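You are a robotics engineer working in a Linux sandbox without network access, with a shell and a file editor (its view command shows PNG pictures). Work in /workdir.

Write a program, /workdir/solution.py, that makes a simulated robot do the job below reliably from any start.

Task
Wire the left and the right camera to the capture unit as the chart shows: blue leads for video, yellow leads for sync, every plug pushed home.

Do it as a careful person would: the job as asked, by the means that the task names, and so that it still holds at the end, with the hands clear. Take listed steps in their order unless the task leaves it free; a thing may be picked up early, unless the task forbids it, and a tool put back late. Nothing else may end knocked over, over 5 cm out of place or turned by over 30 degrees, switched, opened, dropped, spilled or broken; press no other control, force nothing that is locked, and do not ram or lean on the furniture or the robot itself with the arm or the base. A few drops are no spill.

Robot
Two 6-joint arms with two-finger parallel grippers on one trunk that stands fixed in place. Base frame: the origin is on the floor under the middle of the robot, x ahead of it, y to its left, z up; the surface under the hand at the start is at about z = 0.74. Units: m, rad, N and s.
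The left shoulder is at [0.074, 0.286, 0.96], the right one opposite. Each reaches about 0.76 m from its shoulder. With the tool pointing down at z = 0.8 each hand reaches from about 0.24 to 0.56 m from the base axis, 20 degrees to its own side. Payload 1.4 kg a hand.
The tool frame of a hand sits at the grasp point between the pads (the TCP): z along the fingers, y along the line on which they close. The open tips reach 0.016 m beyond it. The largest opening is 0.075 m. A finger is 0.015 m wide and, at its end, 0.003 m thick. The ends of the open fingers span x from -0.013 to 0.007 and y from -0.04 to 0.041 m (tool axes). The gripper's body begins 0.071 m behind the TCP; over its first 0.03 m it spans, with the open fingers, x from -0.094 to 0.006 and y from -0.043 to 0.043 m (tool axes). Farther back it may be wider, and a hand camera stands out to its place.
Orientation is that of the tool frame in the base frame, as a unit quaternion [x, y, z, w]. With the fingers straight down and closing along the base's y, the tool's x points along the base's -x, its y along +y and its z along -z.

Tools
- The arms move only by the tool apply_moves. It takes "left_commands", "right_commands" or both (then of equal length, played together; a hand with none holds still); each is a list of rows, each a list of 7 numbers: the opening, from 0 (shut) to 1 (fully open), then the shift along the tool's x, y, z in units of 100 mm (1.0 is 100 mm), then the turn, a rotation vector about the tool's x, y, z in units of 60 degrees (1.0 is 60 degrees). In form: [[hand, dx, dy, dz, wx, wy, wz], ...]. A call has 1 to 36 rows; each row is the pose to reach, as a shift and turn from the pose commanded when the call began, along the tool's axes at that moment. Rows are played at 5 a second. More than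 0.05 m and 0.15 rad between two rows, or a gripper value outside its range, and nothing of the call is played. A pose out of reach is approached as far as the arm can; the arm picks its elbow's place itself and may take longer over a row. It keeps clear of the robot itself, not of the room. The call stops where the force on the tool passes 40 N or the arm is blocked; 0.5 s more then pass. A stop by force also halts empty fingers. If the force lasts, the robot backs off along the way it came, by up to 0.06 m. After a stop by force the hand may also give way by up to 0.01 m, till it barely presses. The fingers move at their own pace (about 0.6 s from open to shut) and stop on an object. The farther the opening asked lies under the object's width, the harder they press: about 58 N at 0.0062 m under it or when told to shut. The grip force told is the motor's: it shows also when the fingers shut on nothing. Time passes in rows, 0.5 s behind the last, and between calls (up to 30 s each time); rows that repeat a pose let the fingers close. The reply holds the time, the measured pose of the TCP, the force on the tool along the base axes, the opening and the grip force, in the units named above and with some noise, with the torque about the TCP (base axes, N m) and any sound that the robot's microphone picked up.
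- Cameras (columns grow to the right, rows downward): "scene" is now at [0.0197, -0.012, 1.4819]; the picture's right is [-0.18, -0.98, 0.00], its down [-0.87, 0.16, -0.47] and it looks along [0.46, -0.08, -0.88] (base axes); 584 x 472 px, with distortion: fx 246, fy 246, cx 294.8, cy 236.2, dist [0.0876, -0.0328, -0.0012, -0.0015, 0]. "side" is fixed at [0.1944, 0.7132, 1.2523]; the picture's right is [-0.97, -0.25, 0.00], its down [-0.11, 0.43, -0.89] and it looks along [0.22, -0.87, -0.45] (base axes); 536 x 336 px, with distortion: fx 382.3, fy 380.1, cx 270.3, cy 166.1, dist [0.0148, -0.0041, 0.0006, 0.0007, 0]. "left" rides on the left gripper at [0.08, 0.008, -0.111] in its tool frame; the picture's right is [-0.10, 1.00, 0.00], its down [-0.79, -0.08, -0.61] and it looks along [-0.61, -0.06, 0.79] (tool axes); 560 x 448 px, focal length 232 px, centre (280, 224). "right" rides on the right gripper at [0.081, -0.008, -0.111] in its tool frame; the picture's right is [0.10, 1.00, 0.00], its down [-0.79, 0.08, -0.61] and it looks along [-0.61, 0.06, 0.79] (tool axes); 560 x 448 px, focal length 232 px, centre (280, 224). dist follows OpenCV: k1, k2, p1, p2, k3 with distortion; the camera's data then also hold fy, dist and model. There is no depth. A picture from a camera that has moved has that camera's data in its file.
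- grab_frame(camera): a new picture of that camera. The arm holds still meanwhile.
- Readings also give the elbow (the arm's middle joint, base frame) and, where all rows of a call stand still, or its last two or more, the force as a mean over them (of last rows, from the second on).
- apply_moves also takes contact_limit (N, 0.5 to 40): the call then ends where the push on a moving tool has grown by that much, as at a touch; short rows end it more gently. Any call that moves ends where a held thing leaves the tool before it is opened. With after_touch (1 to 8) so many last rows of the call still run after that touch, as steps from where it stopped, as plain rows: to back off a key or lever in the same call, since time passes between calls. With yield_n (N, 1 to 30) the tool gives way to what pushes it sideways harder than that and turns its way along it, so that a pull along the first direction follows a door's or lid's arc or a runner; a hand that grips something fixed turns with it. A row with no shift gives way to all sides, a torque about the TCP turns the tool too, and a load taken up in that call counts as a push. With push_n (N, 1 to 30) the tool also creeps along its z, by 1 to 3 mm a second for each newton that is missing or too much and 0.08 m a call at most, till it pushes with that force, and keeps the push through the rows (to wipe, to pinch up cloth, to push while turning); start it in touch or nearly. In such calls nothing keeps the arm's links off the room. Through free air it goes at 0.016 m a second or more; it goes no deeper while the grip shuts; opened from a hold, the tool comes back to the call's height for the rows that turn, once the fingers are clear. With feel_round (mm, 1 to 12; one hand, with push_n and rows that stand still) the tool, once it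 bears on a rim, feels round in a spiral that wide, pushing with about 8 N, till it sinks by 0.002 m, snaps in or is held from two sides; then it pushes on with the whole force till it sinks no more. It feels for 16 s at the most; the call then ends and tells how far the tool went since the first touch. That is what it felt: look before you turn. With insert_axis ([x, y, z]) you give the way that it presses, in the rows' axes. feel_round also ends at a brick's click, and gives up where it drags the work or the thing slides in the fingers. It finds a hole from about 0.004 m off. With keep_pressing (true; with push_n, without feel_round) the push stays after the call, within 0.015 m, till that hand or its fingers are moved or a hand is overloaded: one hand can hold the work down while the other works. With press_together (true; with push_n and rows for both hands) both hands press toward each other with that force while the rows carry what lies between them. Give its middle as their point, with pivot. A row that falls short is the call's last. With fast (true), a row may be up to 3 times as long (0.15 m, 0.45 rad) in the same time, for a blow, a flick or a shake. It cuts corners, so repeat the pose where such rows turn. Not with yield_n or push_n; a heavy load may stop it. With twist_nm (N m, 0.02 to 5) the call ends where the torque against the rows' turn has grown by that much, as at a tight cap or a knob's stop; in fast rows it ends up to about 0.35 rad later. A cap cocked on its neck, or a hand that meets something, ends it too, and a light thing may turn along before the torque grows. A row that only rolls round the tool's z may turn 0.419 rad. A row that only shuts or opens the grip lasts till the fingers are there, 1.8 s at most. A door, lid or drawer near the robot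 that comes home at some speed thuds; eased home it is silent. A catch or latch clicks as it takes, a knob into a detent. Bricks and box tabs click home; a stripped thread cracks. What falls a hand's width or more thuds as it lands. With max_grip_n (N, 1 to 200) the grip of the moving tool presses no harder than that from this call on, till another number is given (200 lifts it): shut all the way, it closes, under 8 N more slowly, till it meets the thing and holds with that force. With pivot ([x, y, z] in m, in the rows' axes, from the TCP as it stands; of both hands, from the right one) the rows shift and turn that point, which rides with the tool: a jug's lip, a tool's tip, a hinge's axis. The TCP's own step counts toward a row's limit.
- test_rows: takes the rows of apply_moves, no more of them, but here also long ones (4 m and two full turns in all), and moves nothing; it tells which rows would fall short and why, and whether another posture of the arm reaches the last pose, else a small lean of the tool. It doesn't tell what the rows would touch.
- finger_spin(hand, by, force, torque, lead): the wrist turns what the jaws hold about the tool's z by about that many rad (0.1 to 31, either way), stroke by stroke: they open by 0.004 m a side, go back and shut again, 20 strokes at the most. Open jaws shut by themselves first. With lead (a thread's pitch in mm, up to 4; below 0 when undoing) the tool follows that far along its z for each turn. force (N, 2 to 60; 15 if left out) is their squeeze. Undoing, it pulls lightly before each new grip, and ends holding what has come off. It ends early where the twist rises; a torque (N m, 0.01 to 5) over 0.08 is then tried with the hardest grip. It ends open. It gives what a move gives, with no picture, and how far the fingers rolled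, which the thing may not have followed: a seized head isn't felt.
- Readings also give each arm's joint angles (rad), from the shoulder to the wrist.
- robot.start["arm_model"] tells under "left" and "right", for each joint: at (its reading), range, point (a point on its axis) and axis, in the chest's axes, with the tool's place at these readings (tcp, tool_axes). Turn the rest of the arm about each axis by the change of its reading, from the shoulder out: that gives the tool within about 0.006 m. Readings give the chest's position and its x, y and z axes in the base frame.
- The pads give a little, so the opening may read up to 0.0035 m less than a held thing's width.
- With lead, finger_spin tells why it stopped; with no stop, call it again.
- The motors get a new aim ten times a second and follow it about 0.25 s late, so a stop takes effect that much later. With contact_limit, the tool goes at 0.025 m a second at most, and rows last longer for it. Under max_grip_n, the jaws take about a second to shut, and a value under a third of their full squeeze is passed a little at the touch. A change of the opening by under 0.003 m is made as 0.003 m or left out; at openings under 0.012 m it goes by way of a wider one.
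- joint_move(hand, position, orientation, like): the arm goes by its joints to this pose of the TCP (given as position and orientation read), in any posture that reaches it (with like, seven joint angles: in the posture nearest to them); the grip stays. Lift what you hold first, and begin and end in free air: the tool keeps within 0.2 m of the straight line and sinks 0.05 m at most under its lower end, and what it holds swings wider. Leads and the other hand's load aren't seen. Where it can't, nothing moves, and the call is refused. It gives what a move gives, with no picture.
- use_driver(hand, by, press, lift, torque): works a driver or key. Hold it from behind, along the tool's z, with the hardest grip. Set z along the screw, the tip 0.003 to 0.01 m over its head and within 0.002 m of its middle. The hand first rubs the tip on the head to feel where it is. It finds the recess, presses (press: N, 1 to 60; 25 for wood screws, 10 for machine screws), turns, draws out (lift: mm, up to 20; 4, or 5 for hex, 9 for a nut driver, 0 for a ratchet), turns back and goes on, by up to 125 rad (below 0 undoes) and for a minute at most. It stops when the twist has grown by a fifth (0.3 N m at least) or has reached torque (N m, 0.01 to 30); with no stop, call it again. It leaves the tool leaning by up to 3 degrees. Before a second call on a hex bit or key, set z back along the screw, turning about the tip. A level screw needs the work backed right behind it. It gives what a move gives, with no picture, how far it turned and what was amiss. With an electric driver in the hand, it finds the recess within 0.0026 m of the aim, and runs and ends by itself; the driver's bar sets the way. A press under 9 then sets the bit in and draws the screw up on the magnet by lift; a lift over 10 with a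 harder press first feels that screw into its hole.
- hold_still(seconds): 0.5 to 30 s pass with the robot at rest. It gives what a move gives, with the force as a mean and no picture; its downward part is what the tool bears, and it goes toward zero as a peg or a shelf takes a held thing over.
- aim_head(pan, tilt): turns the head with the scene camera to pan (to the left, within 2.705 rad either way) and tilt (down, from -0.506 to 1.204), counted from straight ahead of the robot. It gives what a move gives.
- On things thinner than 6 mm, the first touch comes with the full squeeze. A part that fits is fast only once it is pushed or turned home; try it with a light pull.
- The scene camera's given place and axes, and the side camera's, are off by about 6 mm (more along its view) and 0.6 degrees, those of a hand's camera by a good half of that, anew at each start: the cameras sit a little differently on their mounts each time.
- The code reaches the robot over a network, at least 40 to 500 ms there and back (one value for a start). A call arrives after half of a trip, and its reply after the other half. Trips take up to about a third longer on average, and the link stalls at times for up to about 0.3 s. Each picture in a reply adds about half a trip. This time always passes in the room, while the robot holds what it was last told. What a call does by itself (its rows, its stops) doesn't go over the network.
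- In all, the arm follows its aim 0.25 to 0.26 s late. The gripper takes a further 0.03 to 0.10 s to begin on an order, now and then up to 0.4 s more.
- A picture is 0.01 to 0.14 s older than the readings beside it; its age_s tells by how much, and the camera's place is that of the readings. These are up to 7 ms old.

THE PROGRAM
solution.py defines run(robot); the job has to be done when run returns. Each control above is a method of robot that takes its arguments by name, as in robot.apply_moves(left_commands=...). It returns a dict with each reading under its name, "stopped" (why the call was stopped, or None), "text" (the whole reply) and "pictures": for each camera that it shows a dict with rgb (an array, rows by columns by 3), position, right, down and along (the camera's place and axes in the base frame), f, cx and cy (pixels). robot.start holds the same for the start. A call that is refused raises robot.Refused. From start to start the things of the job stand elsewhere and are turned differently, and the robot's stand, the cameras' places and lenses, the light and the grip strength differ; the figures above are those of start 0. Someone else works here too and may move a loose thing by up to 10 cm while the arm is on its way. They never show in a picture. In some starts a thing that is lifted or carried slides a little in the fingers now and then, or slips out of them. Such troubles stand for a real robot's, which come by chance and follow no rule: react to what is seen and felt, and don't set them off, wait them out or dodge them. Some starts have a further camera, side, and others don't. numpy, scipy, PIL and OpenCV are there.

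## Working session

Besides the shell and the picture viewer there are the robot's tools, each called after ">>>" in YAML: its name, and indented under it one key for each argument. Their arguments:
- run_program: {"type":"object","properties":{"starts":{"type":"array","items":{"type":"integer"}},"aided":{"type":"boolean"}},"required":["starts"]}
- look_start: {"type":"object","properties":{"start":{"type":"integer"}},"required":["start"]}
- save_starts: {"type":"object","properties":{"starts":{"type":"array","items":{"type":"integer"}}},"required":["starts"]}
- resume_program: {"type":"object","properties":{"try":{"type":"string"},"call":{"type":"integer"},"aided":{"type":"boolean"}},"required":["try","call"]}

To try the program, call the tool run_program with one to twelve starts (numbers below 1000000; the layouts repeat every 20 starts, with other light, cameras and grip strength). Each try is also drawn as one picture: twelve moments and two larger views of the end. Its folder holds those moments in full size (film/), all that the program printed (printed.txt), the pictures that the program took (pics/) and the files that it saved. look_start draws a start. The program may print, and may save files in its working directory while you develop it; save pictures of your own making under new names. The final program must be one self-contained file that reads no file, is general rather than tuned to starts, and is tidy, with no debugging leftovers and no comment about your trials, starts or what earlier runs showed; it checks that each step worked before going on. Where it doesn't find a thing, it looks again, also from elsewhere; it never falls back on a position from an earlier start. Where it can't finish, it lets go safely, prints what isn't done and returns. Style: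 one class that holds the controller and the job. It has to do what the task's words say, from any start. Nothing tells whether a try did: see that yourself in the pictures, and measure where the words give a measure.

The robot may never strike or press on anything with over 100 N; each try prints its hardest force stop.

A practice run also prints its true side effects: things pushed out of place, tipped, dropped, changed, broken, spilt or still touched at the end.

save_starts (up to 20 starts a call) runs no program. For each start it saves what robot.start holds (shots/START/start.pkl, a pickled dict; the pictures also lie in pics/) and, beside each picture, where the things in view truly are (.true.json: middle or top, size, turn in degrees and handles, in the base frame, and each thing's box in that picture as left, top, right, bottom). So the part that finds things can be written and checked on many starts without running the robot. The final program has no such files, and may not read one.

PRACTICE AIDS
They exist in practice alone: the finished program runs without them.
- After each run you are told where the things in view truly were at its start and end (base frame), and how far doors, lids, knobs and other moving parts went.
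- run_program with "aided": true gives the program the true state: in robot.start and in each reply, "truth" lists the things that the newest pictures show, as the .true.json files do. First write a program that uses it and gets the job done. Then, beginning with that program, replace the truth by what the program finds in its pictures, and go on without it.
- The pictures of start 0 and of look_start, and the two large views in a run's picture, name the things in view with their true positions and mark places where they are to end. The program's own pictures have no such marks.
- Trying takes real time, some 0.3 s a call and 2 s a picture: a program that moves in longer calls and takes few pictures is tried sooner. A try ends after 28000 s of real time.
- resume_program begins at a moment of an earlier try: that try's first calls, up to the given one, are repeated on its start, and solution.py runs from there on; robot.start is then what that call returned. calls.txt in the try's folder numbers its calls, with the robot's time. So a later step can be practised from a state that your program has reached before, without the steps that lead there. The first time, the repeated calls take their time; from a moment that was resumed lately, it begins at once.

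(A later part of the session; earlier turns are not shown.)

```bash
cd /workdir; cat src/p3_leads.py src/p4_trace.py src/p5_grips.py
```

```text
# ---------------------------------------------------------------- the leads
# A plug's frame lies on its axis at the front of its body; x points to the tip.

BODY_LENGTH, BOOT_LENGTH, NOSE_LENGTH, PLUG_HEIGHT = 0.028, 0.010, 0.013, 0.007
PLUG_WIDTH = {VIDEO: 0.016, SYNC: 0.014}
MAP_CORNER, MAP_STEP, MAP_SHAPE = np.array([0.12, -0.62]), 0.002, (280, 620)
# Boxes in the rig's frame: the unit, and each camera's body and foot.
RIG_BOXES = [np.array([[0, -0.11, 0], [0.15, 0.11, 0.091]])] + [
    np.array(box) + Y * side * CAMERA_OFFSET for side in (1, -1)
    for box in ([[0, -0.036, 0.040], [0.10, 0.036, 0.091]], [[0.0, -0.036, 0], [0.07, 0.036, 0.006]])]


def box_corners(box):
    return np.stack(np.meshgrid(*np.transpose(box)), -1).reshape(-1, 3)


def map_points(height):
    return np.dstack([np.moveaxis(np.indices(MAP_SHAPE), 0, 2) * MAP_STEP + MAP_CORNER, np.full(MAP_SHAPE, height)])


def map_values(image, points):
    return sample(image, np.atleast_2d((points[..., :2] - MAP_CORNER) / MAP_STEP)[None, ..., ::-1].reshape(
        -1, points.shape[-2], 2)).reshape(points.shape[:-1])


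def lead_colours(view):
    """For each kind of lead, how much of each pixel has its colour."""
    blue, yellow = colour_maps(view, 0.6)
    return {VIDEO: np.clip((blue - 0.02) / 0.14, 0, 1), SYNC: np.clip((yellow - 0.05) / 0.14, 0, 1)}


def table_map(views, height):
    """The leads' colours on the table seen from above, each place from the pictures that show it best."""
    points = map_points(TABLE + height)
    total, colours = np.zeros(MAP_SHAPE, np.float32), {VIDEO: 0, SYNC: 0}
    for view in views:
        uv, sight = pixels(view, points), view.pose[:3, 3] - points
        clear = cv2.erode(in_sight(view, uv, 2).astype(np.float32), np.ones((3, 3)))
        weight = clear * cv2.blur(clear, (9, 9)) ** 4 * (0.3 * sight[..., 2] / (sight ** 2).sum(2)) ** 8
        total = total + weight
        colours = {kind: colours[kind] + weight * sample(tint, uv) for kind, tint in view.colours.items()}
    colours = {kind: (tint / (total + 1e-12)).astype(np.float32) for kind, tint in colours.items()}
    for tint in colours.values():
        wide = cv2.morphologyEx((tint > 0.15).astype(np.uint8), cv2.MORPH_OPEN, np.ones((25, 25)))
        tint[grown(wide, 12) > 0] = 0
    return colours


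def patch(back, front, inner, outer):
    """Points of two strips that lie along a plug, mirrored about its axis."""
    across = np.linspace(inner, outer, 3)
    return np.stack(np.meshgrid(np.linspace(back, front, 7), np.r_[across, -across], [0]), -1).reshape(-1, 3)


def plug_guesses(tint):
    """Poses at which a map shows a thick coloured end with a thin tail, the best first."""
    thick = cv2.blur(tint, (5, 5))
    spots = map_points(TABLE + PLUG_HEIGHT)[thick > 0.7]
    if not 0 < len(spots) < 30000:
        return []
    parts = [(patch(-0.011, 0.011, 0.001, 0.0045), 1.0), (patch(-0.036, -0.018, 0, 0.001), 0.4),
             (patch(0.019, 0.030, 0.001, 0.006), -0.7), (patch(-0.040, -0.026, 0.007, 0.011), -0.4),
             (patch(-0.010, 0.010, 0.014, 0.018), -0.3)]
    yaws = np.radians(np.arange(0, 360, 6))
    scores = np.array([sum(weight * map_values(tint, spots[:, None] + part @ rotation(Z * yaw).T).mean(1)
                           for part, weight in parts) for yaw in yaws])
    guesses = []
    for i in np.argsort(-scores.max(0)):
        if scores[:, i].max() > 0.6 and all(np.linalg.norm(spots[i] - other) > 0.014 for other, _, _ in guesses):
            guesses.append((spots[i], yaws[scores[:, i].argmax()], scores[:, i].max()))
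    return [(level_pose(spot, yaw) @ frame(X * BODY_LENGTH / 2), score) for spot, yaw, score in guesses]


def ring(x, radius, count=16):
    angles = np.arange(count) * 2 * np.pi / count
    return np.c_[np.full(count, x), radius * np.cos(angles), radius * np.sin(angles)]


def rounded_box(box, radius):
    core = box_corners(np.array(box) + [[radius], [-radius]])
    out = np.array([way for way in np.ndindex(2, 2, 2) if any(way)]) * 1.0
    out *= radius / np.linalg.norm(out, axis=1)[:, None]
    return np.vstack([corner + out * np.sign(corner - core.mean(0)) for corner in core])


PLUG_BODY = {VIDEO: rounded_box([[-BODY_LENGTH, -0.0079, -0.0068], [0, 0.0079, 0.0068]], 0.0015),
             SYNC: np.vstack([ring(0, 0.0067, 32), ring(-BODY_LENGTH, 0.0067, 32)])}
PLUG_TAIL = np.vstack([ring(-BODY_LENGTH, 0.0048), ring(-BODY_LENGTH - BOOT_LENGTH, 0.004), ring(-0.06, 0.005)])


def plug_outline(view, kind):
    """The outline, for fit_outline, of a plug's body where the tail does not join it."""
    body = PLUG_BODY[kind]

    def outline(pose):
        uv = project(view, carry(pose, body))
        hull = cv2.convexHull(uv.astype(np.float32), returnPoints=False).ravel()
        hull = np.r_[hull, hull[0]]
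        sides = np.diff(uv[hull], axis=0)
        lengths = np.r_[0, np.cumsum(np.linalg.norm(sides, axis=1))]
        along = np.linspace(0, lengths[-1], int(np.clip(lengths[-1] / 1.5, 24, 90)), endpoint=False)
        points = np.column_stack([np.interp(along, lengths, body[hull, k]) for k in range(3)])
        normals = sides[np.searchsorted(lengths, along, "right") - 1][:, ::-1] * [-1, 1]
        normals /= np.linalg.norm(normals, axis=1)[:, None]
        tail = cv2.convexHull(project(view, carry(pose, PLUG_TAIL)).astype(np.float32))
        free = np.array([cv2.pointPolygonTest(tail, spot, True) < -1.0
                         for spot in project(view, carry(pose, points)).tolist()])
        return points[free], normals[free], np.full(free.sum(), kind)
    return outline


def fit_plug(view, kind, guess, shifts, degrees, reaches):
    """The plug's outline fitted to the picture; the fit's pose is in the base frame."""
    covariance = np.diag(np.r_[shifts, np.radians(degrees)] ** 2)
    fit = fit_outline(view, plug_outline(view, kind), inverse(view.pose) @ guess, covariance, reaches)
    fit.pose = view.pose @ fit.pose
    return fit


# ---------------------------------------------------------------- which plugs belong together

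CABLE_RADIUS, STRIDE = 0.003, 0.008
CABLE_LENGTH = {VIDEO: 0.472, SYNC: 0.495}      # from one plug's body to the other's
BENDS = np.radians([(turn, climb) for turn in (-20, -12, -6, -2, 2, 6, 12, 20) for climb in (-7, 0, 7)])


def colour_evidence(views, kind):
    """A function that tells how well all the pictures agree that points in space have a lead's colour."""
    tints = []
    for view in views:
        colours = view.colours
        tints.append(cv2.GaussianBlur(np.maximum(colours[kind], 0.5 * colours[VIDEO + SYNC - kind]), (0, 0), 0.7))

    def evidence(points):
        total, weights = 0.5 * 0.02, 0.02
        for view, tint in zip(views, tints):
            uv = pixels(view, points)
            weight = in_sight(view, uv, 2) * (0.1 / ((points - view.pose[:3, 3]) ** 2).sum(-1)) ** 2
            total, weights = total + weight * sample(tint, uv), weights + weight
        return total / weights
    return evidence


def follow_cable(evidence, plug, length):
    """The best courses of a cable that leaves this plug: one set of candidates for each stride."""
    points, angles, costs = carry(plug, [-X * BODY_LENGTH]), np.array([[heading(plug) + np.pi, 0]]), np.zeros(1)
    strides = [Record(points=points, angles=angles, costs=costs, parents=[0])]
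    for _ in range(int(length / STRIDE) + 5):
        angles = angles[:, None] + BENDS
        yaw, climb = np.moveaxis(angles, 2, 0)
        points = points[:, None] + STRIDE * np.dstack([np.cos(yaw) * np.cos(climb), np.sin(yaw) * np.cos(climb),
                                                       np.sin(climb)])
        height = np.maximum(points[..., 2] - TABLE - CABLE_RADIUS, 0)
        points[..., 2] = TABLE + CABLE_RADIUS + height
        climb[height == 0] = 0
        costs = (costs[:, None] + (BENDS ** 2).sum(1) * 6 + 2 * (1 - evidence(points))
                 + np.interp(height, [0, 0.015, 0.06, 0.1], [0, 0.15, 0.3, 3])).ravel()
        points, angles = points.reshape(-1, 3), angles.reshape(-1, 2)
        order = np.argsort(costs)
        cells = np.c_[points / [0.003, 0.003, 0.006], angles / 0.17].round() @ 1000.0 ** np.arange(5)
        keep = order[np.sort(np.unique(cells[order], return_index=True)[1])[:700]]
        points, angles, costs = points[keep], angles[keep], costs[keep]
        strides.append(Record(points=points, angles=angles, costs=costs, parents=keep // len(BENDS)))
    return strides


def course(strides, count, index):
    points = []
    for stride in strides[count::-1]:
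        points.append(stride.points[index])
        index = stride.parents[index]
    return np.array(points[::-1])


def arrival(strides, plug, length):
    """The cost and the course of the best candidate that ends in this plug with the right length."""
    best = (np.inf, None)
    for count in range(len(strides) - 10, len(strides)):
        stride = strides[count]
        gap = carry(inverse(plug), stride.points) + X * BODY_LENGTH
        costs = (stride.costs + (np.minimum(gap[:, 0] + 0.012, 0) ** 2 + (gap[:, 1:] ** 2) @ [1, 0.3]) / 0.004 ** 2
                 + (wrapped(stride.angles[:, 0] - heading(plug)) / 0.5) ** 2
                 + ((count * STRIDE - gap[:, 0] - length) / 0.008) ** 2)
        if costs.min() < best[0]:
            best = (costs.min(), course(strides, count, costs.argmin()))
    return best


def lead_options(views, kind, ends):
    """Every way in which a cable may join two of these ends, or run from one to a plug that is not seen."""
    evidence, length, options = colour_evidence(views, kind), CABLE_LENGTH[kind], []
    for end in ends:
        strides = follow_cable(evidence, end.pose, length)
        for other in ends:
            cost, path = arrival(strides, other.pose, length)
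            if other is not end:
                options.append(Record(kind=kind, ends=[end, other], path=path, cost=cost + end.doubt + other.doubt))
        count = round(length / STRIDE)
        path = course(strides, count, 0)
        hidden = Record(pose=level_pose(path[-1], strides[count].angles[0, 0]) @ frame(X * BODY_LENGTH),
                        socket=None, doubt=None)
        options.append(Record(kind=kind, ends=[end, hidden], path=path, cost=strides[count].costs[0] + end.doubt + 15))
    return options


def find_leads(views, tint, kind, seated):
    """The two leads of a kind, given the map of their colour and the poses of the plugs that are in sockets.

    A lead's lead_by tells how much worse the best other pairing of the plugs explains the pictures.
    """
    ends = [Record(pose=pose, socket=socket, doubt=-50.0) for socket, pose in seated.items()]
    guesses = plug_guesses(tint)
    ends += [Record(pose=pose, socket=None, doubt=20 * max(0.0, 1.3 - score))
             for rank, (pose, score) in enumerate(guesses[:6 - len(seated)]) if rank < 4 - len(seated) or score > 0.9]
    options = lead_options(views, kind, ends)
    for option in options:
        option.key = {id(end) for end in option.ends}
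    pairs = sorted(((a, b) for i, a in enumerate(options) for b in options[:i] if not a.key & b.key),
                   key=lambda pair: pair[0].cost + pair[1].cost)
    if not pairs:
        return []
    for lead, other in (pairs[0], pairs[0][::-1]):
        rival = next((a.cost + b.cost for a, b in pairs
                      if any(o.key & lead.key and o.key & other.key for o in (a, b))), np.inf)
        lead.lead_by = rival - lead.cost - other.cost
    return list(pairs[0])


# ---------------------------------------------------------------- grips
# A grip is taken on a spot: a level frame on the table under a plug or a cable, with x along the lead.

LEAN = 35                 # degrees; at this lean the fingers' front edge stands about upright
HOVER = Z * 0.035
GRIPPED_WIDTH = {VIDEO: 0.0152, SYNC: 0.0124}
# Where a plug is aimed, across and up from the socket's middle, try after try.
SEARCH = np.array([(0, 0), (0, 0), (0, 1.8), (0, -1.8), (1.8, 0), (-1.8, 0), (0, 3.5), (0, -3.5)]) / 1000
SOCKETS = [(device, hand, kind) for kind in (VIDEO, SYNC) for hand in HANDS for device in ("camera", "unit")]


def socket_name(socket):
    device, hand, kind = socket
    return f"the {hand} camera's {KIND_NAME[kind]} socket" + (" on the unit" if device == "unit" else "")


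def plug_spot(plug):
    return level_pose([*carry(plug, -X * 0.015)[:2], TABLE], heading(plug))


def cable_spot(path, index):
    along = path[index - 1] - path[index + 1]
    return level_pose([*path[index, :2], TABLE], np.arctan2(along[1], along[0]))


def grip_pose(spot, turn=0, lean=LEAN):
    """The hand astride a spot, turned from it by so many degrees, with its fingertips on the table."""
    return spot @ level_pose(0, np.radians(turn)) @ hand_pose(-X * 0.006, 0, np.radians(lean)) @ frame(-FINGER_TIP)


USUAL_HOLD = inverse(grip_pose(plug_spot(np.eye(4)))) @ frame(Z * (TABLE + PLUG_HEIGHT))


def hand_points(opening):
    """Points on the outside of the fingers, the gripper's body and the camera, in the tool's frame."""
    fingers = [(x, side * (opening / 2 + np.interp(-z, -FINGER_BACK[:, 2], FINGER_BACK[:, 1])), z)
               for z in np.linspace(0.016, -0.062, 7) for side in (1, -1)
               for x in np.linspace(np.interp(-z, -FINGER_FRONT[:, 2], FINGER_FRONT[:, 0]), 0.006, 4)]
    body = [(x, y, -0.071) for x in np.linspace(-0.094, 0.006, 7) for y in np.linspace(-0.043, 0.043, 7)]
    return np.vstack([fingers, body, box_corners([[0.06, -0.028, -0.13], [0.10, 0.028, -0.095]])])


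def lead_points(lead):
    """Rows of x, y and radius of discs that cover a lead as seen from above."""
    cable = np.vstack([lead.path, (lead.path[1:] + lead.path[:-1]) / 2])
    plugs = np.vstack([carry(end.pose, np.outer([-0.022, -0.014, -0.006, 0.005], X)) for end in lead.ends])
    return np.vstack([np.c_[cable[:, :2], np.full(len(cable), CABLE_RADIUS)],
                      np.c_[plugs[:, :2], np.full(len(plugs), 0.008)]])


def finger_room(spot, turn, opening, clutter):
    """How far the place that the fingertips sweep is from the nearest disc."""
    place = (clutter[:, :2] - spot[:2, 3]) @ (spot @ level_pose(0, np.radians(turn)))[:2, :2] + [0.002, 0]
    outside = np.maximum(np.abs(place) - [0.010, opening / 2 + 0.004], 0)
    return np.min(np.linalg.norm(outside, axis=1) - clutter[:, 2], initial=1.0)


def path_from(lead, end):
    return lead.path if end is lead.ends[0] else lead.path[::-1]
```

```bash
cd /workdir; cat src/p6_motion.py src/p7_handling.py
```

```text
# ---------------------------------------------------------------- the job

TRAVEL_HEIGHT = TABLE + 0.135
ROW_UNITS = np.r_[[0.1] * 3, [np.pi / 3] * 3]


class Setback(Exception):
    """A step did not work; the job goes on from a fresh look."""


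class Wiring:
    """The controller of both arms and the job that they do."""

    def __init__(self, robot):
        self.robot = robot
        self.arms = {hand: new_arm(robot.start, hand) for hand in HANDS}
        self.rig = None
        self.leads = []
        self.seated = set()       # the sockets whose plug is home
        self.failed = []          # the grips that led to a setback
        self.grip = None          # the grip in use
        self.snapped = False

    # ------------------------------------------------------------ moving

    def note(self, reply):
        for hand, arm in self.arms.items():
            read = frame(reply[hand + "_position"], quaternion_axes(reply[hand + "_orientation"]))
            note_joints(arm, np.array(reply[hand + "_joint angles"])[MOVING_JOINTS], read)
            arm.width, arm.force = reply[hand + "_grip_width"], np.array(reply[hand + "_contact_force"])
        self.snapped |= "snap" in str(reply.get("heard"))
        return reply

    def anchor(self, arm):
        """Make the commanded pose known: it becomes the pose that the motors have."""
        aim = np.clip(arm.q, arm.limits[:, 0] + 0.01, arm.limits[:, 1] - 0.01)
        pose = forward(arm, aim)[0]
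        turn = rotation_vector(pose[:3, :3] @ rotation(Y * np.pi))
        angle = np.linalg.norm(turn)
        (x, y, z), w = turn * np.sinc(angle / 2 / np.pi) / 2, np.cos(angle / 2)
        arm.aim = aim
        with suppress(self.robot.Refused):
            self.note(self.robot.joint_move(hand=arm.hand, position=pose[:3, 3].tolist(), orientation=[-z, w, x, -y],
                                            like=np.insert(aim, 2, 0.0).tolist()))

    def play(self, arm, aims, pace=0.04):
        """Send the motors' aim through these joint angles; tells whether it got to the end."""
        path = [arm.aim]
        for aim in aims:
            aim = np.clip(aim, arm.limits[:, 0] + 0.002, arm.limits[:, 1] - 0.002)
            speeds = np.array([forward(arm, q)[1] @ (aim - path[-1]) for q in np.linspace(path[-1], aim, 5)])
            rows = max(np.linalg.norm(speeds[:, :3], axis=1).max() / pace,
                       np.linalg.norm(speeds[:, 3:], axis=1).max() / 0.135)
            path += list(np.linspace(path[-1], aim, int(rows) + 2)[1:])
        path = path[1:]
        while path:
            back = inverse(forward(arm, arm.aim)[0])
            steps = [untwist(back @ forward(arm, q)[0]) for q in path[:36]]
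            count = next((i for i, step in enumerate(steps) if np.linalg.norm(step[3:]) > 1.6), len(steps))
            rows = [[arm.opening, *(step / ROW_UNITS).tolist()] for step in steps[:count]]
            reply = self.note(self.robot.apply_moves(**{arm.hand + "_commands": rows}))
            if reply["stopped"] or np.abs(arm.q - path[count - 1]).max() > 0.25:
                self.anchor(arm)
                return False
            arm.aim, path = path[count - 1], path[count:]
        return True

    def aim_for(self, arm, q, way):
        """The aim that draws the links to q when they come there this way."""
        return q + np.where(way > 0, arm.trail[1] + BACKLASH, arm.trail[0] - BACKLASH)

    def joints_for(self, arm, pose, near=None):
        q = solve_joints(arm, pose, near)
        if joint_margin(arm, q) < 0:
            raise Setback(f"a pose is out of the {arm.hand} arm's reach")
        return q

    def follow(self, arm, path, pace=0.04, rest=3):
        """Draw the links through these joint angles."""
        aims, last, way = [arm.aim], arm.q - arm.slack, np.zeros(6)
        for q in path:
            moves = np.abs(q - last) > 0.0007
            way = np.where(moves, q - last, way)
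            aims.append(np.where(moves, self.aim_for(arm, q, way), aims[-1]))
            last = np.where(moves, q, last)
        if not self.play(arm, aims[1:] + aims[-1:] * rest, pace):
            raise Setback(f"the {arm.hand} arm was stopped")
        return way

    def line(self, arm, pose, step=0.02):
        """Joint angles along the straight way from here to this pose."""
        start, path = true_tool(arm), [arm.q - arm.slack]
        gap = pose_gap(start, pose)
        for part in np.linspace(0, 1, int(np.linalg.norm(gap[:3]) / step) + 2)[1:]:
            between = frame(start[:3, 3] + part * gap[:3], rotation(part * gap[3:]) @ start[:3, :3])
            path.append(self.joints_for(arm, between, path[-1]))
        return path[1:]

    def glide(self, arm, pose):
        self.follow(arm, self.line(arm, pose), 0.025)

    def creep(self, arm, pose, step, learn=False):
        """One slow, even stroke: the sticky joints land better so than after small corrections."""
        before = arm.q
        way = self.follow(arm, self.line(arm, pose, step), 0.012)
        for row, sign in enumerate((-1, 1) if learn else ()):
            trail = sign * np.clip(sign * (arm.aim - arm.q), 0.1 * STICTION, STICTION + 0.015)
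            drawn = (sign * way > 0) & (sign * (arm.q - before) > 0.008)
            arm.trail[row] += 0.5 * drawn * (trail - arm.trail[row])

    def travel(self, arm, pose):
        """Go to a pose by way of a height that is clear of everything."""
        def raised(q):
            for height in TRAVEL_HEIGHT - np.array([0, 0.02, 0.04]):
                tool = true_tool(arm, q)
                high = solve_joints(arm, shifted(tool, Z * max(0.0, height - tool[2, 3])), q)
                if joint_margin(arm, high) >= 0:
                    return high
            return q
        arm.trim = np.eye(4)
        goal = self.joints_for(arm, pose)
        up, over = raised(arm.q), raised(goal)
        self.follow(arm, [up, up, *map(raised, np.linspace(up, over, 4)[1:-1]), over, over, goal])

    def press(self, arm, point, force):
        """Push for a moment at a point of the tool; each joint is aimed as far beyond as its share needs."""
        torques = forward(arm, arm.q)[1].T @ np.r_[force, np.cross(true_tool(arm)[:3, :3] @ point, force)]
        self.play(arm, [arm.aim + torques / STIFFNESS] * 3 + [arm.aim] * 2, 0.045)

    def set_opening(self, arm, width):
        arm.opening = float(np.clip(width / FULL_OPENING, 0, 1))
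        self.play(arm, [arm.aim] * 3)

    def park(self, arm):
        arm.opening = 1.0
        self.view_pose(arm, (0.27, 0.44, 0.97), 0, 30)

    # ------------------------------------------------------------ looking

    def look(self, arm):
        picture = self.robot.grab_frame(camera=arm.hand)["pictures"][arm.hand]
        view = new_view(picture, arm.gains)
        view.pose, view.hidden = true_camera(arm), grown(gripper_mask(view, arm.mount, arm.width), 4)
        view.colours = lead_colours(view)
        return view

    def measure_mount(self, arm, picture):
        """Find how the camera sits on the hand from the outline of the open fingers."""
        view = new_view(picture)
        fit = fit_outline(view, edges_outline(view, finger_edges(arm.width)), inverse(nominal_mount(arm.hand)),
                          spread(0.003, 0.35), [10, 8, 5, 3, 2, 2])
        if fit.share > 0.5:
            arm.mount = inverse(fit.pose)
        view.pose, view.hidden = true_camera(arm), grown(gripper_mask(view, arm.mount, arm.width), 8)
        arm.gains = colour_gains(view)
        return fit.share > 0.5

    def search_rig(self, view):
        """Where the rig seems to stand in this picture, found without knowing it beforehand."""
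        for roll, pitch in ((0, 0), (1, 0), (-1, 0), (0, 1), (0, -1), (1, 1), (1, -1), (-1, 1), (-1, -1)):
            fits = [(fit_rig(view, guess, spread(0.01, 4), [6, 5, 3, 2, 2]), guess)
                    for guess in rig_guesses(view, np.radians([5.0 * roll, 5.0 * pitch, 0]), 4)]
            fit, guess = max(fits, key=lambda pair: pair[0].hits)
            if fit.hits > 150 and fit.share > 0.65:
                return view.pose @ fit.pose @ inverse(view.pose) @ guess
        return None

    def sight_rig(self, arm, view, start=np.zeros(6)):
        """Correct the arm's model, and the picture's pose, by the rig as the picture shows it."""
        covariance = camera_covariance(arm)
        blur = view.f * np.sqrt(np.trace(covariance[:3, :3]) / 0.2 ** 2 + np.trace(covariance[3:, 3:]))
        fit = fit_rig(view, self.rig, 2 * covariance, [int(np.clip(2 * blur, 3, 6)), 3, 2, 2], start)
        if fit.hits < 25 or fit.share < 0.45:
            return False
        view.pose = view.pose @ inverse(fit.pose)
        calibrate(arm, view.pose, fit.information)
        return True

    def view_pose(self, arm, place, lean, yaw=0.0):
        """Go to a pose that is given for the left arm, and mirrored for the right."""
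        self.travel(arm, hand_pose(np.multiply(place, [1, SIDE[arm.hand], 1]), np.radians(yaw) * SIDE[arm.hand],
                                   np.radians(lean)))

    def view_from(self, arm, place, lean, yaw=0.0):
        self.view_pose(arm, place, lean, yaw)
        return self.look(arm)

    def find_rig(self, arm):
        """Find the rig with this arm's camera and calibrate the arm on it."""
        for place, lean in (((0.42, 0.20, 0.98), 15), ((0.40, 0.16, 0.94), 30), ((0.36, 0.26, 1.02), 20)):
            view = self.view_from(arm, place, lean)
            seen = self.search_rig(view)
            if seen is not None:
                if self.rig is None:
                    self.rig = level_pose([*seen[:2, 3], TABLE], heading(seen))
                if self.sight_rig(arm, view, untwist(inverse(view.pose) @ seen @ inverse(self.rig) @ view.pose)):
                    return
        raise Setback(f"the {arm.hand} camera does not find the capture unit")

    def get_ready(self):
        for arm in self.arms.values():
            self.anchor(arm)
            self.measure_mount(arm, self.robot.start["pictures"][arm.hand])
        inner_first = sorted(self.arms.values(), key=lambda arm: SIDE[arm.hand] * arm.tool[1, 3])
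        for arm in inner_first:
            self.view_pose(arm, (0.30, 0.30, 0.99), 0)
        for arm in inner_first:
            self.find_rig(arm)
            self.sight_rig(arm, self.view_from(arm, (0.42, 0.20, 0.86), 35, -15))
            self.sight_rig(arm, self.view_from(arm, (0.36, 0.25, 0.88), 25, 45))
            self.view_pose(arm, (0.30, 0.30, 0.99), 0)

    def socket_pose(self, socket):
        return self.rig @ frame(socket_place(*socket))

    def survey(self):
        """Look the table over from four places, and find the leads on it."""
        views = []
        for arm in self.arms.values():
            arm.opening = 1.0
            for place, lean in (((0.42, 0.20, 0.98), 15), ((0.30, 0.24, 0.99), 0)):
                views.append(self.view_from(arm, place, lean))
                self.sight_rig(arm, views[-1])
        for view in views:
            for box in RIG_BOXES:
                mask = np.zeros_like(view.hidden)
                fill_hull(mask, pixels(view, carry(self.rig, box_corners(box))))
                view.hidden |= grown(mask, 2)
        tints = table_map(views, 0.005)
        self.leads = [lead for kind in (VIDEO, SYNC) for lead in find_leads(
            views, tints[kind], kind, {socket: self.socket_pose(socket) for socket in self.seated if socket[2] == kind})]

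    # ------------------------------------------------------------ handling the leads

    def hover(self, grip):
        """Bring the hand over its grip, with the other arm out of the way, and look."""
        for arm in self.arms.values():
            if arm is not grip.arm:
                self.park(arm)
        self.grip, grip.arm.opening = grip, grip.opening / FULL_OPENING
        self.travel(grip.arm, shifted(grip.pose, HOVER))
        return self.look(grip.arm)

    def touch_down(self, arm, pose):
        """Lower the fingertips till the table stops them, and take its height from that."""
        for depth in (0.003, 0.006, 0.009):
            self.creep(arm, shifted(pose, -Z * depth), 0.004)
            low = carry(true_tool(arm), FINGER_TIP)[2] - TABLE
            self.trace('touch', depth, pose_gap(pose, true_tool(arm)), arm.force / 1000)
            if low + depth > 0.0025 or arm.force[2] > 9:
                break
        if low > 0.0055:
            raise Setback("the fingers came down on something")
        arm.trim = arm.trim @ inverse(true_camera(arm)) @ shifted(true_camera(arm), -Z * low)
        return low

    def shut_on(self, arm, width):
        """Close the fingers, and check that they hold something of this width."""
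        for _ in range(2):
            self.set_opening(arm, 0)
            self.trace('shut', arm.width)
            if abs(arm.width - width) < 0.0012:
                return
            self.set_opening(arm, self.grip.opening)
        raise Setback("the fingers did not close on the lead as they should")

    def grasp_plug(self, grip, kind, plug):
        """Take hold of a plug on the table; gives its pose in the tool's frame."""
        arm, view = grip.arm, self.hover(grip)
        fits = [fit_plug(view, kind, plug @ frame([x, y, 0]), [0.005, 0.005, 0.001], [2, 2, 6], [8, 5, 3, 2])
                for x, y in product((0, -0.008, 0.008), (0, -0.006, 0.006))]
        fit = max(fits, key=lambda fit: fit.hits * fit.share)
        self.trace('hover', fit.hits, fit.share, untwist(inverse(plug) @ fit.pose))
        if fit.hits < 25 or fit.share < 0.55:
            raise Setback(f"a {KIND_NAME[kind]} plug is no longer where it was seen")
        plug = fit.pose
        for _ in range(3):
            grip.pose = grip_pose(plug_spot(plug), grip.turn, grip.lean)
            low = self.touch_down(arm, grip.pose)
            sight = plug[:3, 3] - view.pose[:3, 3]
            plug = shifted(plug, sight * (TABLE + PLUG_HEIGHT + low - plug[2, 3]) / sight[2] - Z * low)
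            view = self.look(arm)
            fit = fit_plug(view, kind, plug, [0.003, 0.003, 0.0007], [2, 2, 4], [6, 4, 3, 2])
            plug, tool = fit.pose, true_tool(arm)
            miss = pose_gap(grip_pose(plug_spot(plug), grip.turn, grip.lean), tool)[:3] @ plug[:3, :3]
            self.trace('down', fit.hits, fit.share, fit.step, miss)
            if fit.hits < 20 or fit.share < 0.5:
                raise Setback(f"a {KIND_NAME[kind]} plug is not between the fingers")
            if -0.004 < miss[0] < 0.003 and abs(miss[1]) < 0.005:
                break
            self.glide(arm, shifted(tool, Z * 0.02))
        else:
            raise Setback("the fingers do not land on the plug")
        self.shut_on(arm, GRIPPED_WIDTH[kind])
        middle, along = carry(inverse(tool) @ plug, -X * 0.019) * [1, 0, 1], tool[:3, :3].T @ plug[:3, 0] * [1, 0, 1]
        along /= np.linalg.norm(along)
        return frame(middle + 0.019 * along, np.column_stack([along, Y, np.cross(along, Y)]))

    def grasp_cable(self, grip, kind, spot):
        tint = table_map([self.hover(grip)], CABLE_RADIUS)[kind]
        asides = np.arange(-0.008, 0.0081, 0.001)
        stripe = np.stack(np.meshgrid(np.linspace(-0.012, 0.012, 7), [-0.002, 0, 0.002], [0]), -1).reshape(-1, 3)
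        cover = map_values(tint, carry(spot, stripe + np.outer(asides, Y)[:, None])).mean(1)
        self.trace('cable', cover.max(), asides[cover.argmax()])
        if cover.max() < 0.5:
            raise Setback(f"a {KIND_NAME[kind]} cable is no longer where it was seen")
        grip.pose = shifted(grip.pose, spot[:3, 1] * asides[cover.argmax()])
        self.touch_down(grip.arm, grip.pose)
        self.set_opening(grip.arm, 0)
        self.trace('shut', grip.arm.width)
        if not 0.002 < grip.arm.width < 0.008:
            raise Setback("the fingers did not close on the cable")

    def release(self, arm, opening):
        """Open the fingers where they are, and rise."""
        self.play(arm, [arm.q])
        self.set_opening(arm, opening)
        self.glide(arm, shifted(true_tool(arm), Z * 0.04 - X * 0.005))

    def shift(self, grip, goal):
        """Carry what the fingers hold low over the table to this pose of the hand, and leave it there."""
        arm = grip.arm
        self.glide(arm, shifted(grip.pose, Z * 0.02))
        self.glide(arm, shifted(goal, Z * 0.02))
        self.creep(arm, shifted(goal, Z * 0.001), 0.006)
        self.release(arm, grip.opening)

    def sight_plug(self, arm, kind, held):
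        """Look at the rig and at the held plug; gives the plug's pose in the tool's frame."""
        view = self.look(arm)
        if abs(arm.width - GRIPPED_WIDTH[kind]) > 0.002:
            raise Setback("the plug has slipped from the fingers")
        if not self.sight_rig(arm, view):
            raise Setback("the sockets are not in sight")
        view.hidden[:] = 0
        guess = true_tool(arm) @ held
        fit = fit_plug(view, kind, guess, [0.0007, 0.0005, 0.0015], [1, 3, 1], [4, 3, 2, 2])
        self.trace('held', fit.hits, fit.share, fit.step)
        slid = max((fit_plug(view, kind, guess @ twist([x, 0, z, 0, pitch, 0]), [0.003, 0.0005, 0.003], [1, 8, 1], [5, 3, 2, 2])
                    for x, z, pitch in product((-0.004, 0.004), (-0.003, 0.003), (-0.12, 0.12))),
                   key=lambda fit: fit.hits)
        self.trace('slid', slid.hits, slid.share, untwist(inverse(guess) @ slid.pose))
        if slid.hits > 1.25 * fit.hits:
            fit = slid
        off = untwist(inverse(true_tool(arm) @ USUAL_HOLD) @ fit.pose)
        if fit.hits < 18 or off[0] < -0.006 or abs(off[4]) > 0.25:
            raise Setback("the plug has slid in the fingers")
        return inverse(true_tool(arm)) @ fit.pose

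    def insert(self, arm, socket, grasped):
        """Bring the held plug to its socket, find the opening and push the plug home."""
        kind, mouth = socket[2], self.socket_pose(socket)
        inward, held = mouth[:3, 0], grasped

        def hand_at(depth, aside=(0, 0)):
            return mouth @ frame([depth - NOSE_LENGTH, *aside]) @ inverse(held)

        def tip():
            return carry(inverse(mouth) @ true_tool(arm) @ held, X * NOSE_LENGTH)

        self.travel(arm, hand_at(-0.04))
        held = self.sight_plug(arm, kind, grasped)
        drift = np.zeros(2)
        for attempt, aside in enumerate(SEARCH):
            self.creep(arm, hand_at(-0.012, aside - drift), 0.004, learn=attempt == 0)
            held = self.sight_plug(arm, kind, grasped)
            before = tip()
            self.snapped = False
            self.creep(arm, hand_at(0.004, aside - drift), 0.002)
            landed = tip()
            self.press(arm, carry(held, X * 0.004), 10 * inward)
            self.trace('stroke', aside, before, landed, tip(), arm.force / 1000)
            if tip()[0] < 0.004:
                drift += 0.4 * np.clip(landed[1:] - aside, -0.003, 0.003)
                continue
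            for force in (22, 29, 36):
                if not self.snapped:
                    self.press(arm, carry(held, X * 0.004), force * inward)
                    self.trace('push', force, untwist(inverse(mouth) @ true_tool(arm) @ held), self.snapped)
            if self.snapped:
                self.seated.add(socket)
                self.release(arm, 0.027)
                return
            for force in (6, 11, 16):
                if tip()[0] > 0.003:
                    self.play(arm, [arm.q])
                    self.press(arm, carry(held, X * 0.004), -force * inward)
                    self.trace('pull', force, tip())
        self.glide(arm, hand_at(-0.04))
        raise Setback(f"the plug does not go into {socket_name(socket)}")

    def let_go(self):
        """After a setback: lay back what is held where it was taken, and bring the hand up."""
        grip, self.grip = self.grip, None
        if grip is None:
            return
        self.failed.append(grip.planned)
        arm = grip.arm
        with suppress(Setback):
            if arm.opening == 0 and arm.width > 0.002 and true_tool(arm)[2, 3] > grip.pose[2, 3] + 0.01:
                self.glide(arm, shifted(true_tool(arm), -X * 0.02))
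                self.travel(arm, shifted(grip.pose, HOVER))
                self.creep(arm, shifted(grip.pose, Z * 0.003), 0.006)
        with suppress(Setback):
            self.release(arm, grip.opening)
```

```bash
cd /workdir; cat src/p8_plan.py src/p9_run.py dev/x_job.py dev/hooks.py dev/logs.py; cat build.sh
```

```text
    # ------------------------------------------------------------ choosing what to do

    def reaches(self, arm, pose, margin=0.05):
        return joint_margin(arm, solve_joints(arm, pose)) > margin

    def arms_for(self, socket):
        """The arms that can bring a plug to this socket."""
        mouth = self.socket_pose(socket)
        return [arm for arm in self.arms.values() if all(
            self.reaches(arm, mouth @ frame(X * depth) @ inverse(USUAL_HOLD), 0.1) for depth in (-0.06, 0.005))]

    def hand_room(self, pose, opening):
        """How far the hand is from the rig and from the plugs in it, at this pose and above it."""
        points = carry(inverse(self.rig) @ pose, hand_points(opening))[:, None]
        boxes = np.array(RIG_BOXES + [socket_place(*socket) + [[-0.045, -0.008, 0], [0, 0.008, 0.007]]
                                      for socket in self.seated])
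        outside = np.maximum(np.maximum(boxes[:, 0] - Z - points, points - boxes[:, 1]), 0)
        return np.linalg.norm(outside, axis=2).min()

    def clutter(self, lead):
        return np.vstack([np.zeros((0, 3))] + [lead_points(other) for other in self.leads if other is not lead])

    def grips(self, spot, clutter, arms, turns, leans, openings, spare=0.0):
        """The grips of these sorts that can be taken on a spot, the easiest first."""
        grips = []
        for turn, lean in product(turns, leans):
            pose = grip_pose(spot, turn, lean)
            slant = 0.014 * abs(np.sin(np.radians(turn)))
            opening = next((opening + slant for opening in openings
                            if finger_room(spot, turn, opening + slant, clutter) > 0.002 + spare
                            and self.hand_room(pose, opening + slant) > 0.007 + spare), None)
            failures = sum(np.linalg.norm(pose_gap(pose, other) * [1, 1, 1, 0.06, 0.06, 0.06]) < 0.01
                           for other in self.failed)
            if opening is not None and failures < 2:
                for arm in arms:
                    if all(self.reaches(arm, shifted(pose, up), 0.05 + 10 * spare) for up in (0, HOVER)):
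                        cost = (35 * slant + 0.6 * max(0, -SIDE[arm.hand] * spot[1, 3]) + 0.3 * failures
                                + 15 * (openings[0] + slant - opening) + 0.05 * (abs(turn) > 90) + 0.05 * (lean != LEAN))
                        grips.append(Record(arm=arm, turn=turn, lean=lean, opening=opening, cost=cost,
                                            pose=pose, planned=pose))
        return sorted(grips, key=lambda grip: grip.cost)

    def wishes(self, lead):
        """The loose plugs of a lead, each with a socket that it may go to and a cost."""
        loose = sorted((end for end in lead.ends if not end.socket), key=lambda end: end.pose[1, 3])
        for end in lead.ends:
            if end.socket:
                device, hand, kind = end.socket
                other = ("unit" if device == "camera" else "camera", hand, kind)
                return [(-10.0, end, other) for end in loose if other not in self.seated]
        # The leads nearest to the rig go first, since the loops of the wired ones cover that place.
        middle, wishes = carry(inverse(self.rig), lead.path).mean(0), []
        for hand in HANDS:
            if all(socket[1:] != (hand, lead.kind) for socket in self.seated):
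                inner, outer = loose[::SIDE[hand]]
                cost = -6 * middle[0] - 2 * SIDE[hand] * middle[1]
                wishes += [(cost, outer, ("camera", hand, lead.kind)), (cost + 0.4, inner, ("unit", hand, lead.kind))]
        return wishes

    def slack_left(self, lead, end, index, place):
        """How much cable is left over if this point of it is brought to a place."""
        path = path_from(lead, end)
        if not any(other.socket for other in lead.ends):
            return 1.0
        return (len(path) - 6 - index) * STRIDE - np.linalg.norm(place[:2] - path[-6, :2])

    def plan_restage(self, lead, end, socket):
        """A grip on a plug, and a pose for the hand that leaves the plug easy to take for its socket."""
        spot, clutter, arms = plug_spot(end.pose), self.clutter(lead), self.arms_for(socket)
        width, trunk = GRIPPED_WIDTH[lead.kind], path_from(lead, end)[22]
        grips = self.grips(spot, clutter, self.arms.values(), (0, 180, 15, -15, 165, -165), (LEAN, 10),
                           (width + 0.016, width + 0.009))[:6]
        steps = np.array(list(product(np.arange(-0.2, 0.21, 0.025), np.arange(-0.2, 0.21, 0.025),
                                      np.radians(np.arange(-60, 61, 15)))))
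        efforts = np.linalg.norm(steps * [1, 1, 0.08], axis=1) + np.maximum(-steps[:, 0], 0)
        for effort, (x, y, turn) in sorted(zip(efforts, steps.tolist()) if grips else ()):
            goal = spot @ level_pose((x, y, 0), turn)
            chord = goal[:2, 3] - trunk[:2]
            if (effort < 0.035 or chord @ goal[:2, 0] < 0.75 * np.linalg.norm(chord)
                    or not (0.25 < goal[0, 3] < self.rig[0, 3] - 0.06 and abs(goal[1, 3]) < 0.45)
                    or self.slack_left(lead, end, 0, goal[:3, 3]) < 0.03
                    or not self.grips(goal, clutter, arms, (0,), (LEAN,), (width + 0.016,), spare=0.01)):
                continue
            for grip in grips:
                pose = grip_pose(goal, grip.turn, grip.lean)
                if self.hand_room(pose, grip.opening) > 0.01 and self.reaches(grip.arm, pose):
                    return grip, pose
        return None

    def plan_tug(self, lead, end):
        """A grip on the cable, a spot for it, and a pose for the hand that draws the plug into the open."""
        path, clutter, plans = path_from(lead, end), self.clutter(lead), []
        for index in range(4, len(path) - 12, 2):
            spot = cable_spot(path, index)
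            grip = next(iter(self.grips(spot, clutter, self.arms.values(), (0, 180), (LEAN, 10), (0.026, 0.018))), None)
            if grip is None or path[index, 2] > TABLE + 0.012:
                continue
            for count, angle in product((5, 8, 11, 14), np.radians([0, 30, -30, 60, -60])):
                way = -(spot @ level_pose(0, angle))[:3, 0] * STRIDE
                track = np.vstack([path[:index], path[index] + np.outer(np.arange(count + 2), way)])
                plug = cable_spot(track, count) @ frame(X * (BODY_LENGTH - 0.015))
                room = min(finger_room(plug, 0, 0.03, clutter), self.hand_room(grip_pose(plug), 0.03) - 0.007, 0.015)
                gap = min(self.rig[0, 3] - track[index + count, 0], 0.12)
                if track[index + count, 0] > 0.25 and self.slack_left(lead, end, index, track[index + count]) > 0.02:
                    plans.append((room + 0.1 * gap - 0.0003 * (count + index), grip, spot, shifted(grip.pose, count * way)))
            if len(plans) > 60:
                break
        return next(((grip, spot, goal) for _, grip, spot, goal in sorted(plans, key=lambda plan: -plan[0])
                     if self.hand_room(goal, grip.opening) > 0.01 and self.reaches(grip.arm, goal)), None)

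    def advance(self):
        """Do the most promising thing: put a plug in, or else move one to where that can be done."""
        options = []
        for lead in self.leads:
            width, begun = GRIPPED_WIDTH[lead.kind], any(end.socket for end in lead.ends)
            for cost, end, socket in self.wishes(lead):
                grip = None
                if end.doubt is not None and (lead.lead_by > 8 or not begun):
                    grip = next(iter(self.grips(plug_spot(end.pose), self.clutter(lead), self.arms_for(socket),
                                                (0, 10, -10, 20, -20), (LEAN,), (width + 0.016, width + 0.009))), None)
                options.append((cost + (grip.cost if grip else 0.7), lead, end, socket, grip))
        for _, lead, end, socket, grip in sorted(options, key=lambda option: option[0]):
            if grip:
                self.trace('PLUG IN', socket, grip.arm.hand, grip.turn, grip.opening, end.pose[:3, 3], np.degrees(heading(end.pose)).round())
                return self.insert(grip.arm, socket, self.grasp_plug(grip, lead.kind, end.pose))
            if end.doubt is not None and (plan := self.plan_restage(lead, end, socket)):
                grip, goal = plan
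                self.trace('RESTAGE', socket, grip.arm.hand, grip.turn, grip.lean, end.pose[:3, 3], np.degrees(heading(end.pose)).round(), pose_gap(grip.pose, goal))
                self.grasp_plug(grip, lead.kind, end.pose)
                return self.shift(grip, goal)
            if plan := self.plan_tug(lead, end):
                grip, spot, goal = plan
                self.trace('TUG', socket, grip.arm.hand, grip.turn, grip.lean, end.pose[:3, 3], spot[:3, 3], pose_gap(grip.pose, goal))
                self.grasp_cable(grip, lead.kind, spot)
                return self.shift(grip, goal)
        raise Setback("no plug can be taken as the leads lie")

    def trace(self, *a):
        pass

    def work(self):
        self.get_ready()
        for _ in range(16):
            try:
                self.survey()
                if len(self.seated) == len(SOCKETS):
                    break
                self.advance()
                self.grip = None
            except Setback as setback:
                print("Setback:", setback)
                self.trace('SETBACK', setback)
                self.let_go()
        for arm in self.arms.values():
            self.park(arm)
        for socket in SOCKETS:
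            if socket not in self.seated:
                print("Not done: no plug is home in", socket_name(socket))


def run(robot):
    Wiring(robot).work()


def draw_survey(w, tints, name):
    im = np.ascontiguousarray(np.clip(np.dstack([tints[VIDEO] * 255, tints[SYNC] * 220 + tints[VIDEO] * 110, tints[SYNC] * 255]) * 0.7, 0, 255).astype(np.uint8))
    mp = lambda p: tuple(((p[:2] - MAP_CORNER) / MAP_STEP).round().astype(int)[::-1].tolist())
    for b in RIG_BOXES:
        cv2.polylines(im, [cv2.convexHull(np.array([mp(p) for p in carry(w.rig, box_corners(b))]))], True, (255, 255, 255), 1)
    for i, L in enumerate(w.leads):
        col = [(0, 0, 255), (0, 255, 0), (255, 0, 255), (255, 255, 255)][i]
        cv2.polylines(im, [np.array([mp(p) for p in L.path])], False, col, 1)
        for e in L.ends:
            P = e.pose
            cv2.arrowedLine(im, mp(P[:3, 3] - P[:3, 0] * .028), mp(P[:3, 3] + P[:3, 0] * .013), col if e.doubt is not None else (128, 128, 128), 1, tipLength=.3)
    cv2.imwrite(name, im[::-1, ::-1][20:265, 40:580])


_table_map = table_map
def table_map(views, height):
    out = _table_map(views, height)
    if len(views) > 1:
        Dev.tints, Dev.views = out, views
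    return out


class Dev(Wiring):
    n = 0

    def trace(self, *a):
        print(len(self.robot.log), *[(x * 1000).round(1) if isinstance(x, np.ndarray) else round(x, 4) if isinstance(x, float) else x for x in a], file=self.out, flush=True)

    def look(self, arm):
        v = Wiring.look(self, arm); v.call = len(self.robot.log) - 1
        return v

    def survey(self):
        Wiring.survey(self)
        self.states.append(dict(call=len(self.robot.log), rig=self.rig, seated=set(self.seated), failed=list(self.failed), arms=copy.deepcopy(self.arms),
                                views=[(v.call, v.pose, np.packbits(v.hidden > 0)) for v in Dev.views]))
        draw_survey(self, Dev.tints, 'map%02d.png' % self.n)
        self.trace('SURVEY', self.n, ' | '.join('%d c%.0f by%.0f %s' % (L.kind, L.cost - sum(e.doubt for e in L.ends if e.socket), L.lead_by, ''.join('S' if e.socket else 'H' if e.doubt is None else 'p' for e in L.ends)) for L in self.leads))
        self.n += 1


import copy
def run(robot):
    robot = Logged(robot)
    w = Dev(robot); w.out = open('trace.txt', 'w'); w.states = []
    try:
        w.work()
    finally:
        robot.save(); w.out.close(); pickle.dump(w.states, open('states.pkl', 'wb'))
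        print('seated', len(w.seated), 'surveys', w.n)


import pickle, time
np.set_printoptions(precision=4, suppress=True, linewidth=200)


class Logged:
    def __init__(s, robot):
        s.r, s.start, s.Refused, s.log = robot, robot.start, robot.Refused, []

    def __getattr__(s, name):
        def call(**kw):
            try:
                reply = getattr(s.r, name)(**kw)
            except s.r.Refused as e:
                s.log.append((name, kw, {'refused': str(e)}))
                raise
            keep = dict(reply)
            if keep.get('pictures'):
                keep['pictures'] = {k: {**p, 'rgb': cv2.imencode('.png', np.asarray(p['rgb']))[1]} for k, p in keep['pictures'].items()}
            s.log.append((name, kw, keep))
            return reply
        return call

    def save(s):
        pickle.dump((dict(s.start), s.log), open('log.pkl', 'wb'))
import pickle,glob,cv2,numpy as np,copy
def rundir(s,n=None):
    return sorted(glob.glob(f'/workdir/runs/{"%03d"%n if n else "*"}_start{s}'))[-1]
def load(d):
    st,L=pickle.load(open(d+'/log.pkl','rb'))
    return st,L
def pic(e):
    p=dict(list(e[2]['pictures'].values())[0]); p['rgb']=cv2.imdecode(p['rgb'],1); return p
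def survey(s): return load(rundir(s,5 if s<10 else 6))
class Refused(Exception): pass
class End(BaseException): pass
class Replay:
    Refused=Refused
    def __init__(s,st,L,stop=None): s.start=st;s.L=L;s.i=0;s.stop=stop
    def __getattr__(s,name):
        def call(**kw):
            if s.i>=len(s.L) or s.i==s.stop: raise End()
            e=s.L[s.i]
            if e[0]!=name: print('replay diverges at',s.i,name,e[0]); raise End()
            s.i+=1; r=dict(e[2])
            if 'refused' in r: raise Refused(r['refused'])
            if r.get('pictures'): r['pictures']={k:{**p,'rgb':cv2.imdecode(p['rgb'],1)} for k,p in r['pictures'].items()}
            return r
        return call
#!/bin/bash
cd /workdir
cat src/p[1-8]_*.py > dev/lib.py
if [ -n "$1" ]; then cat dev/lib.py dev/hooks.py dev/$1.py > solution.py; else cat src/p[1-9]_*.py > solution.py; fi
python -c "import ast;ast.parse(open('solution.py').read())"
```

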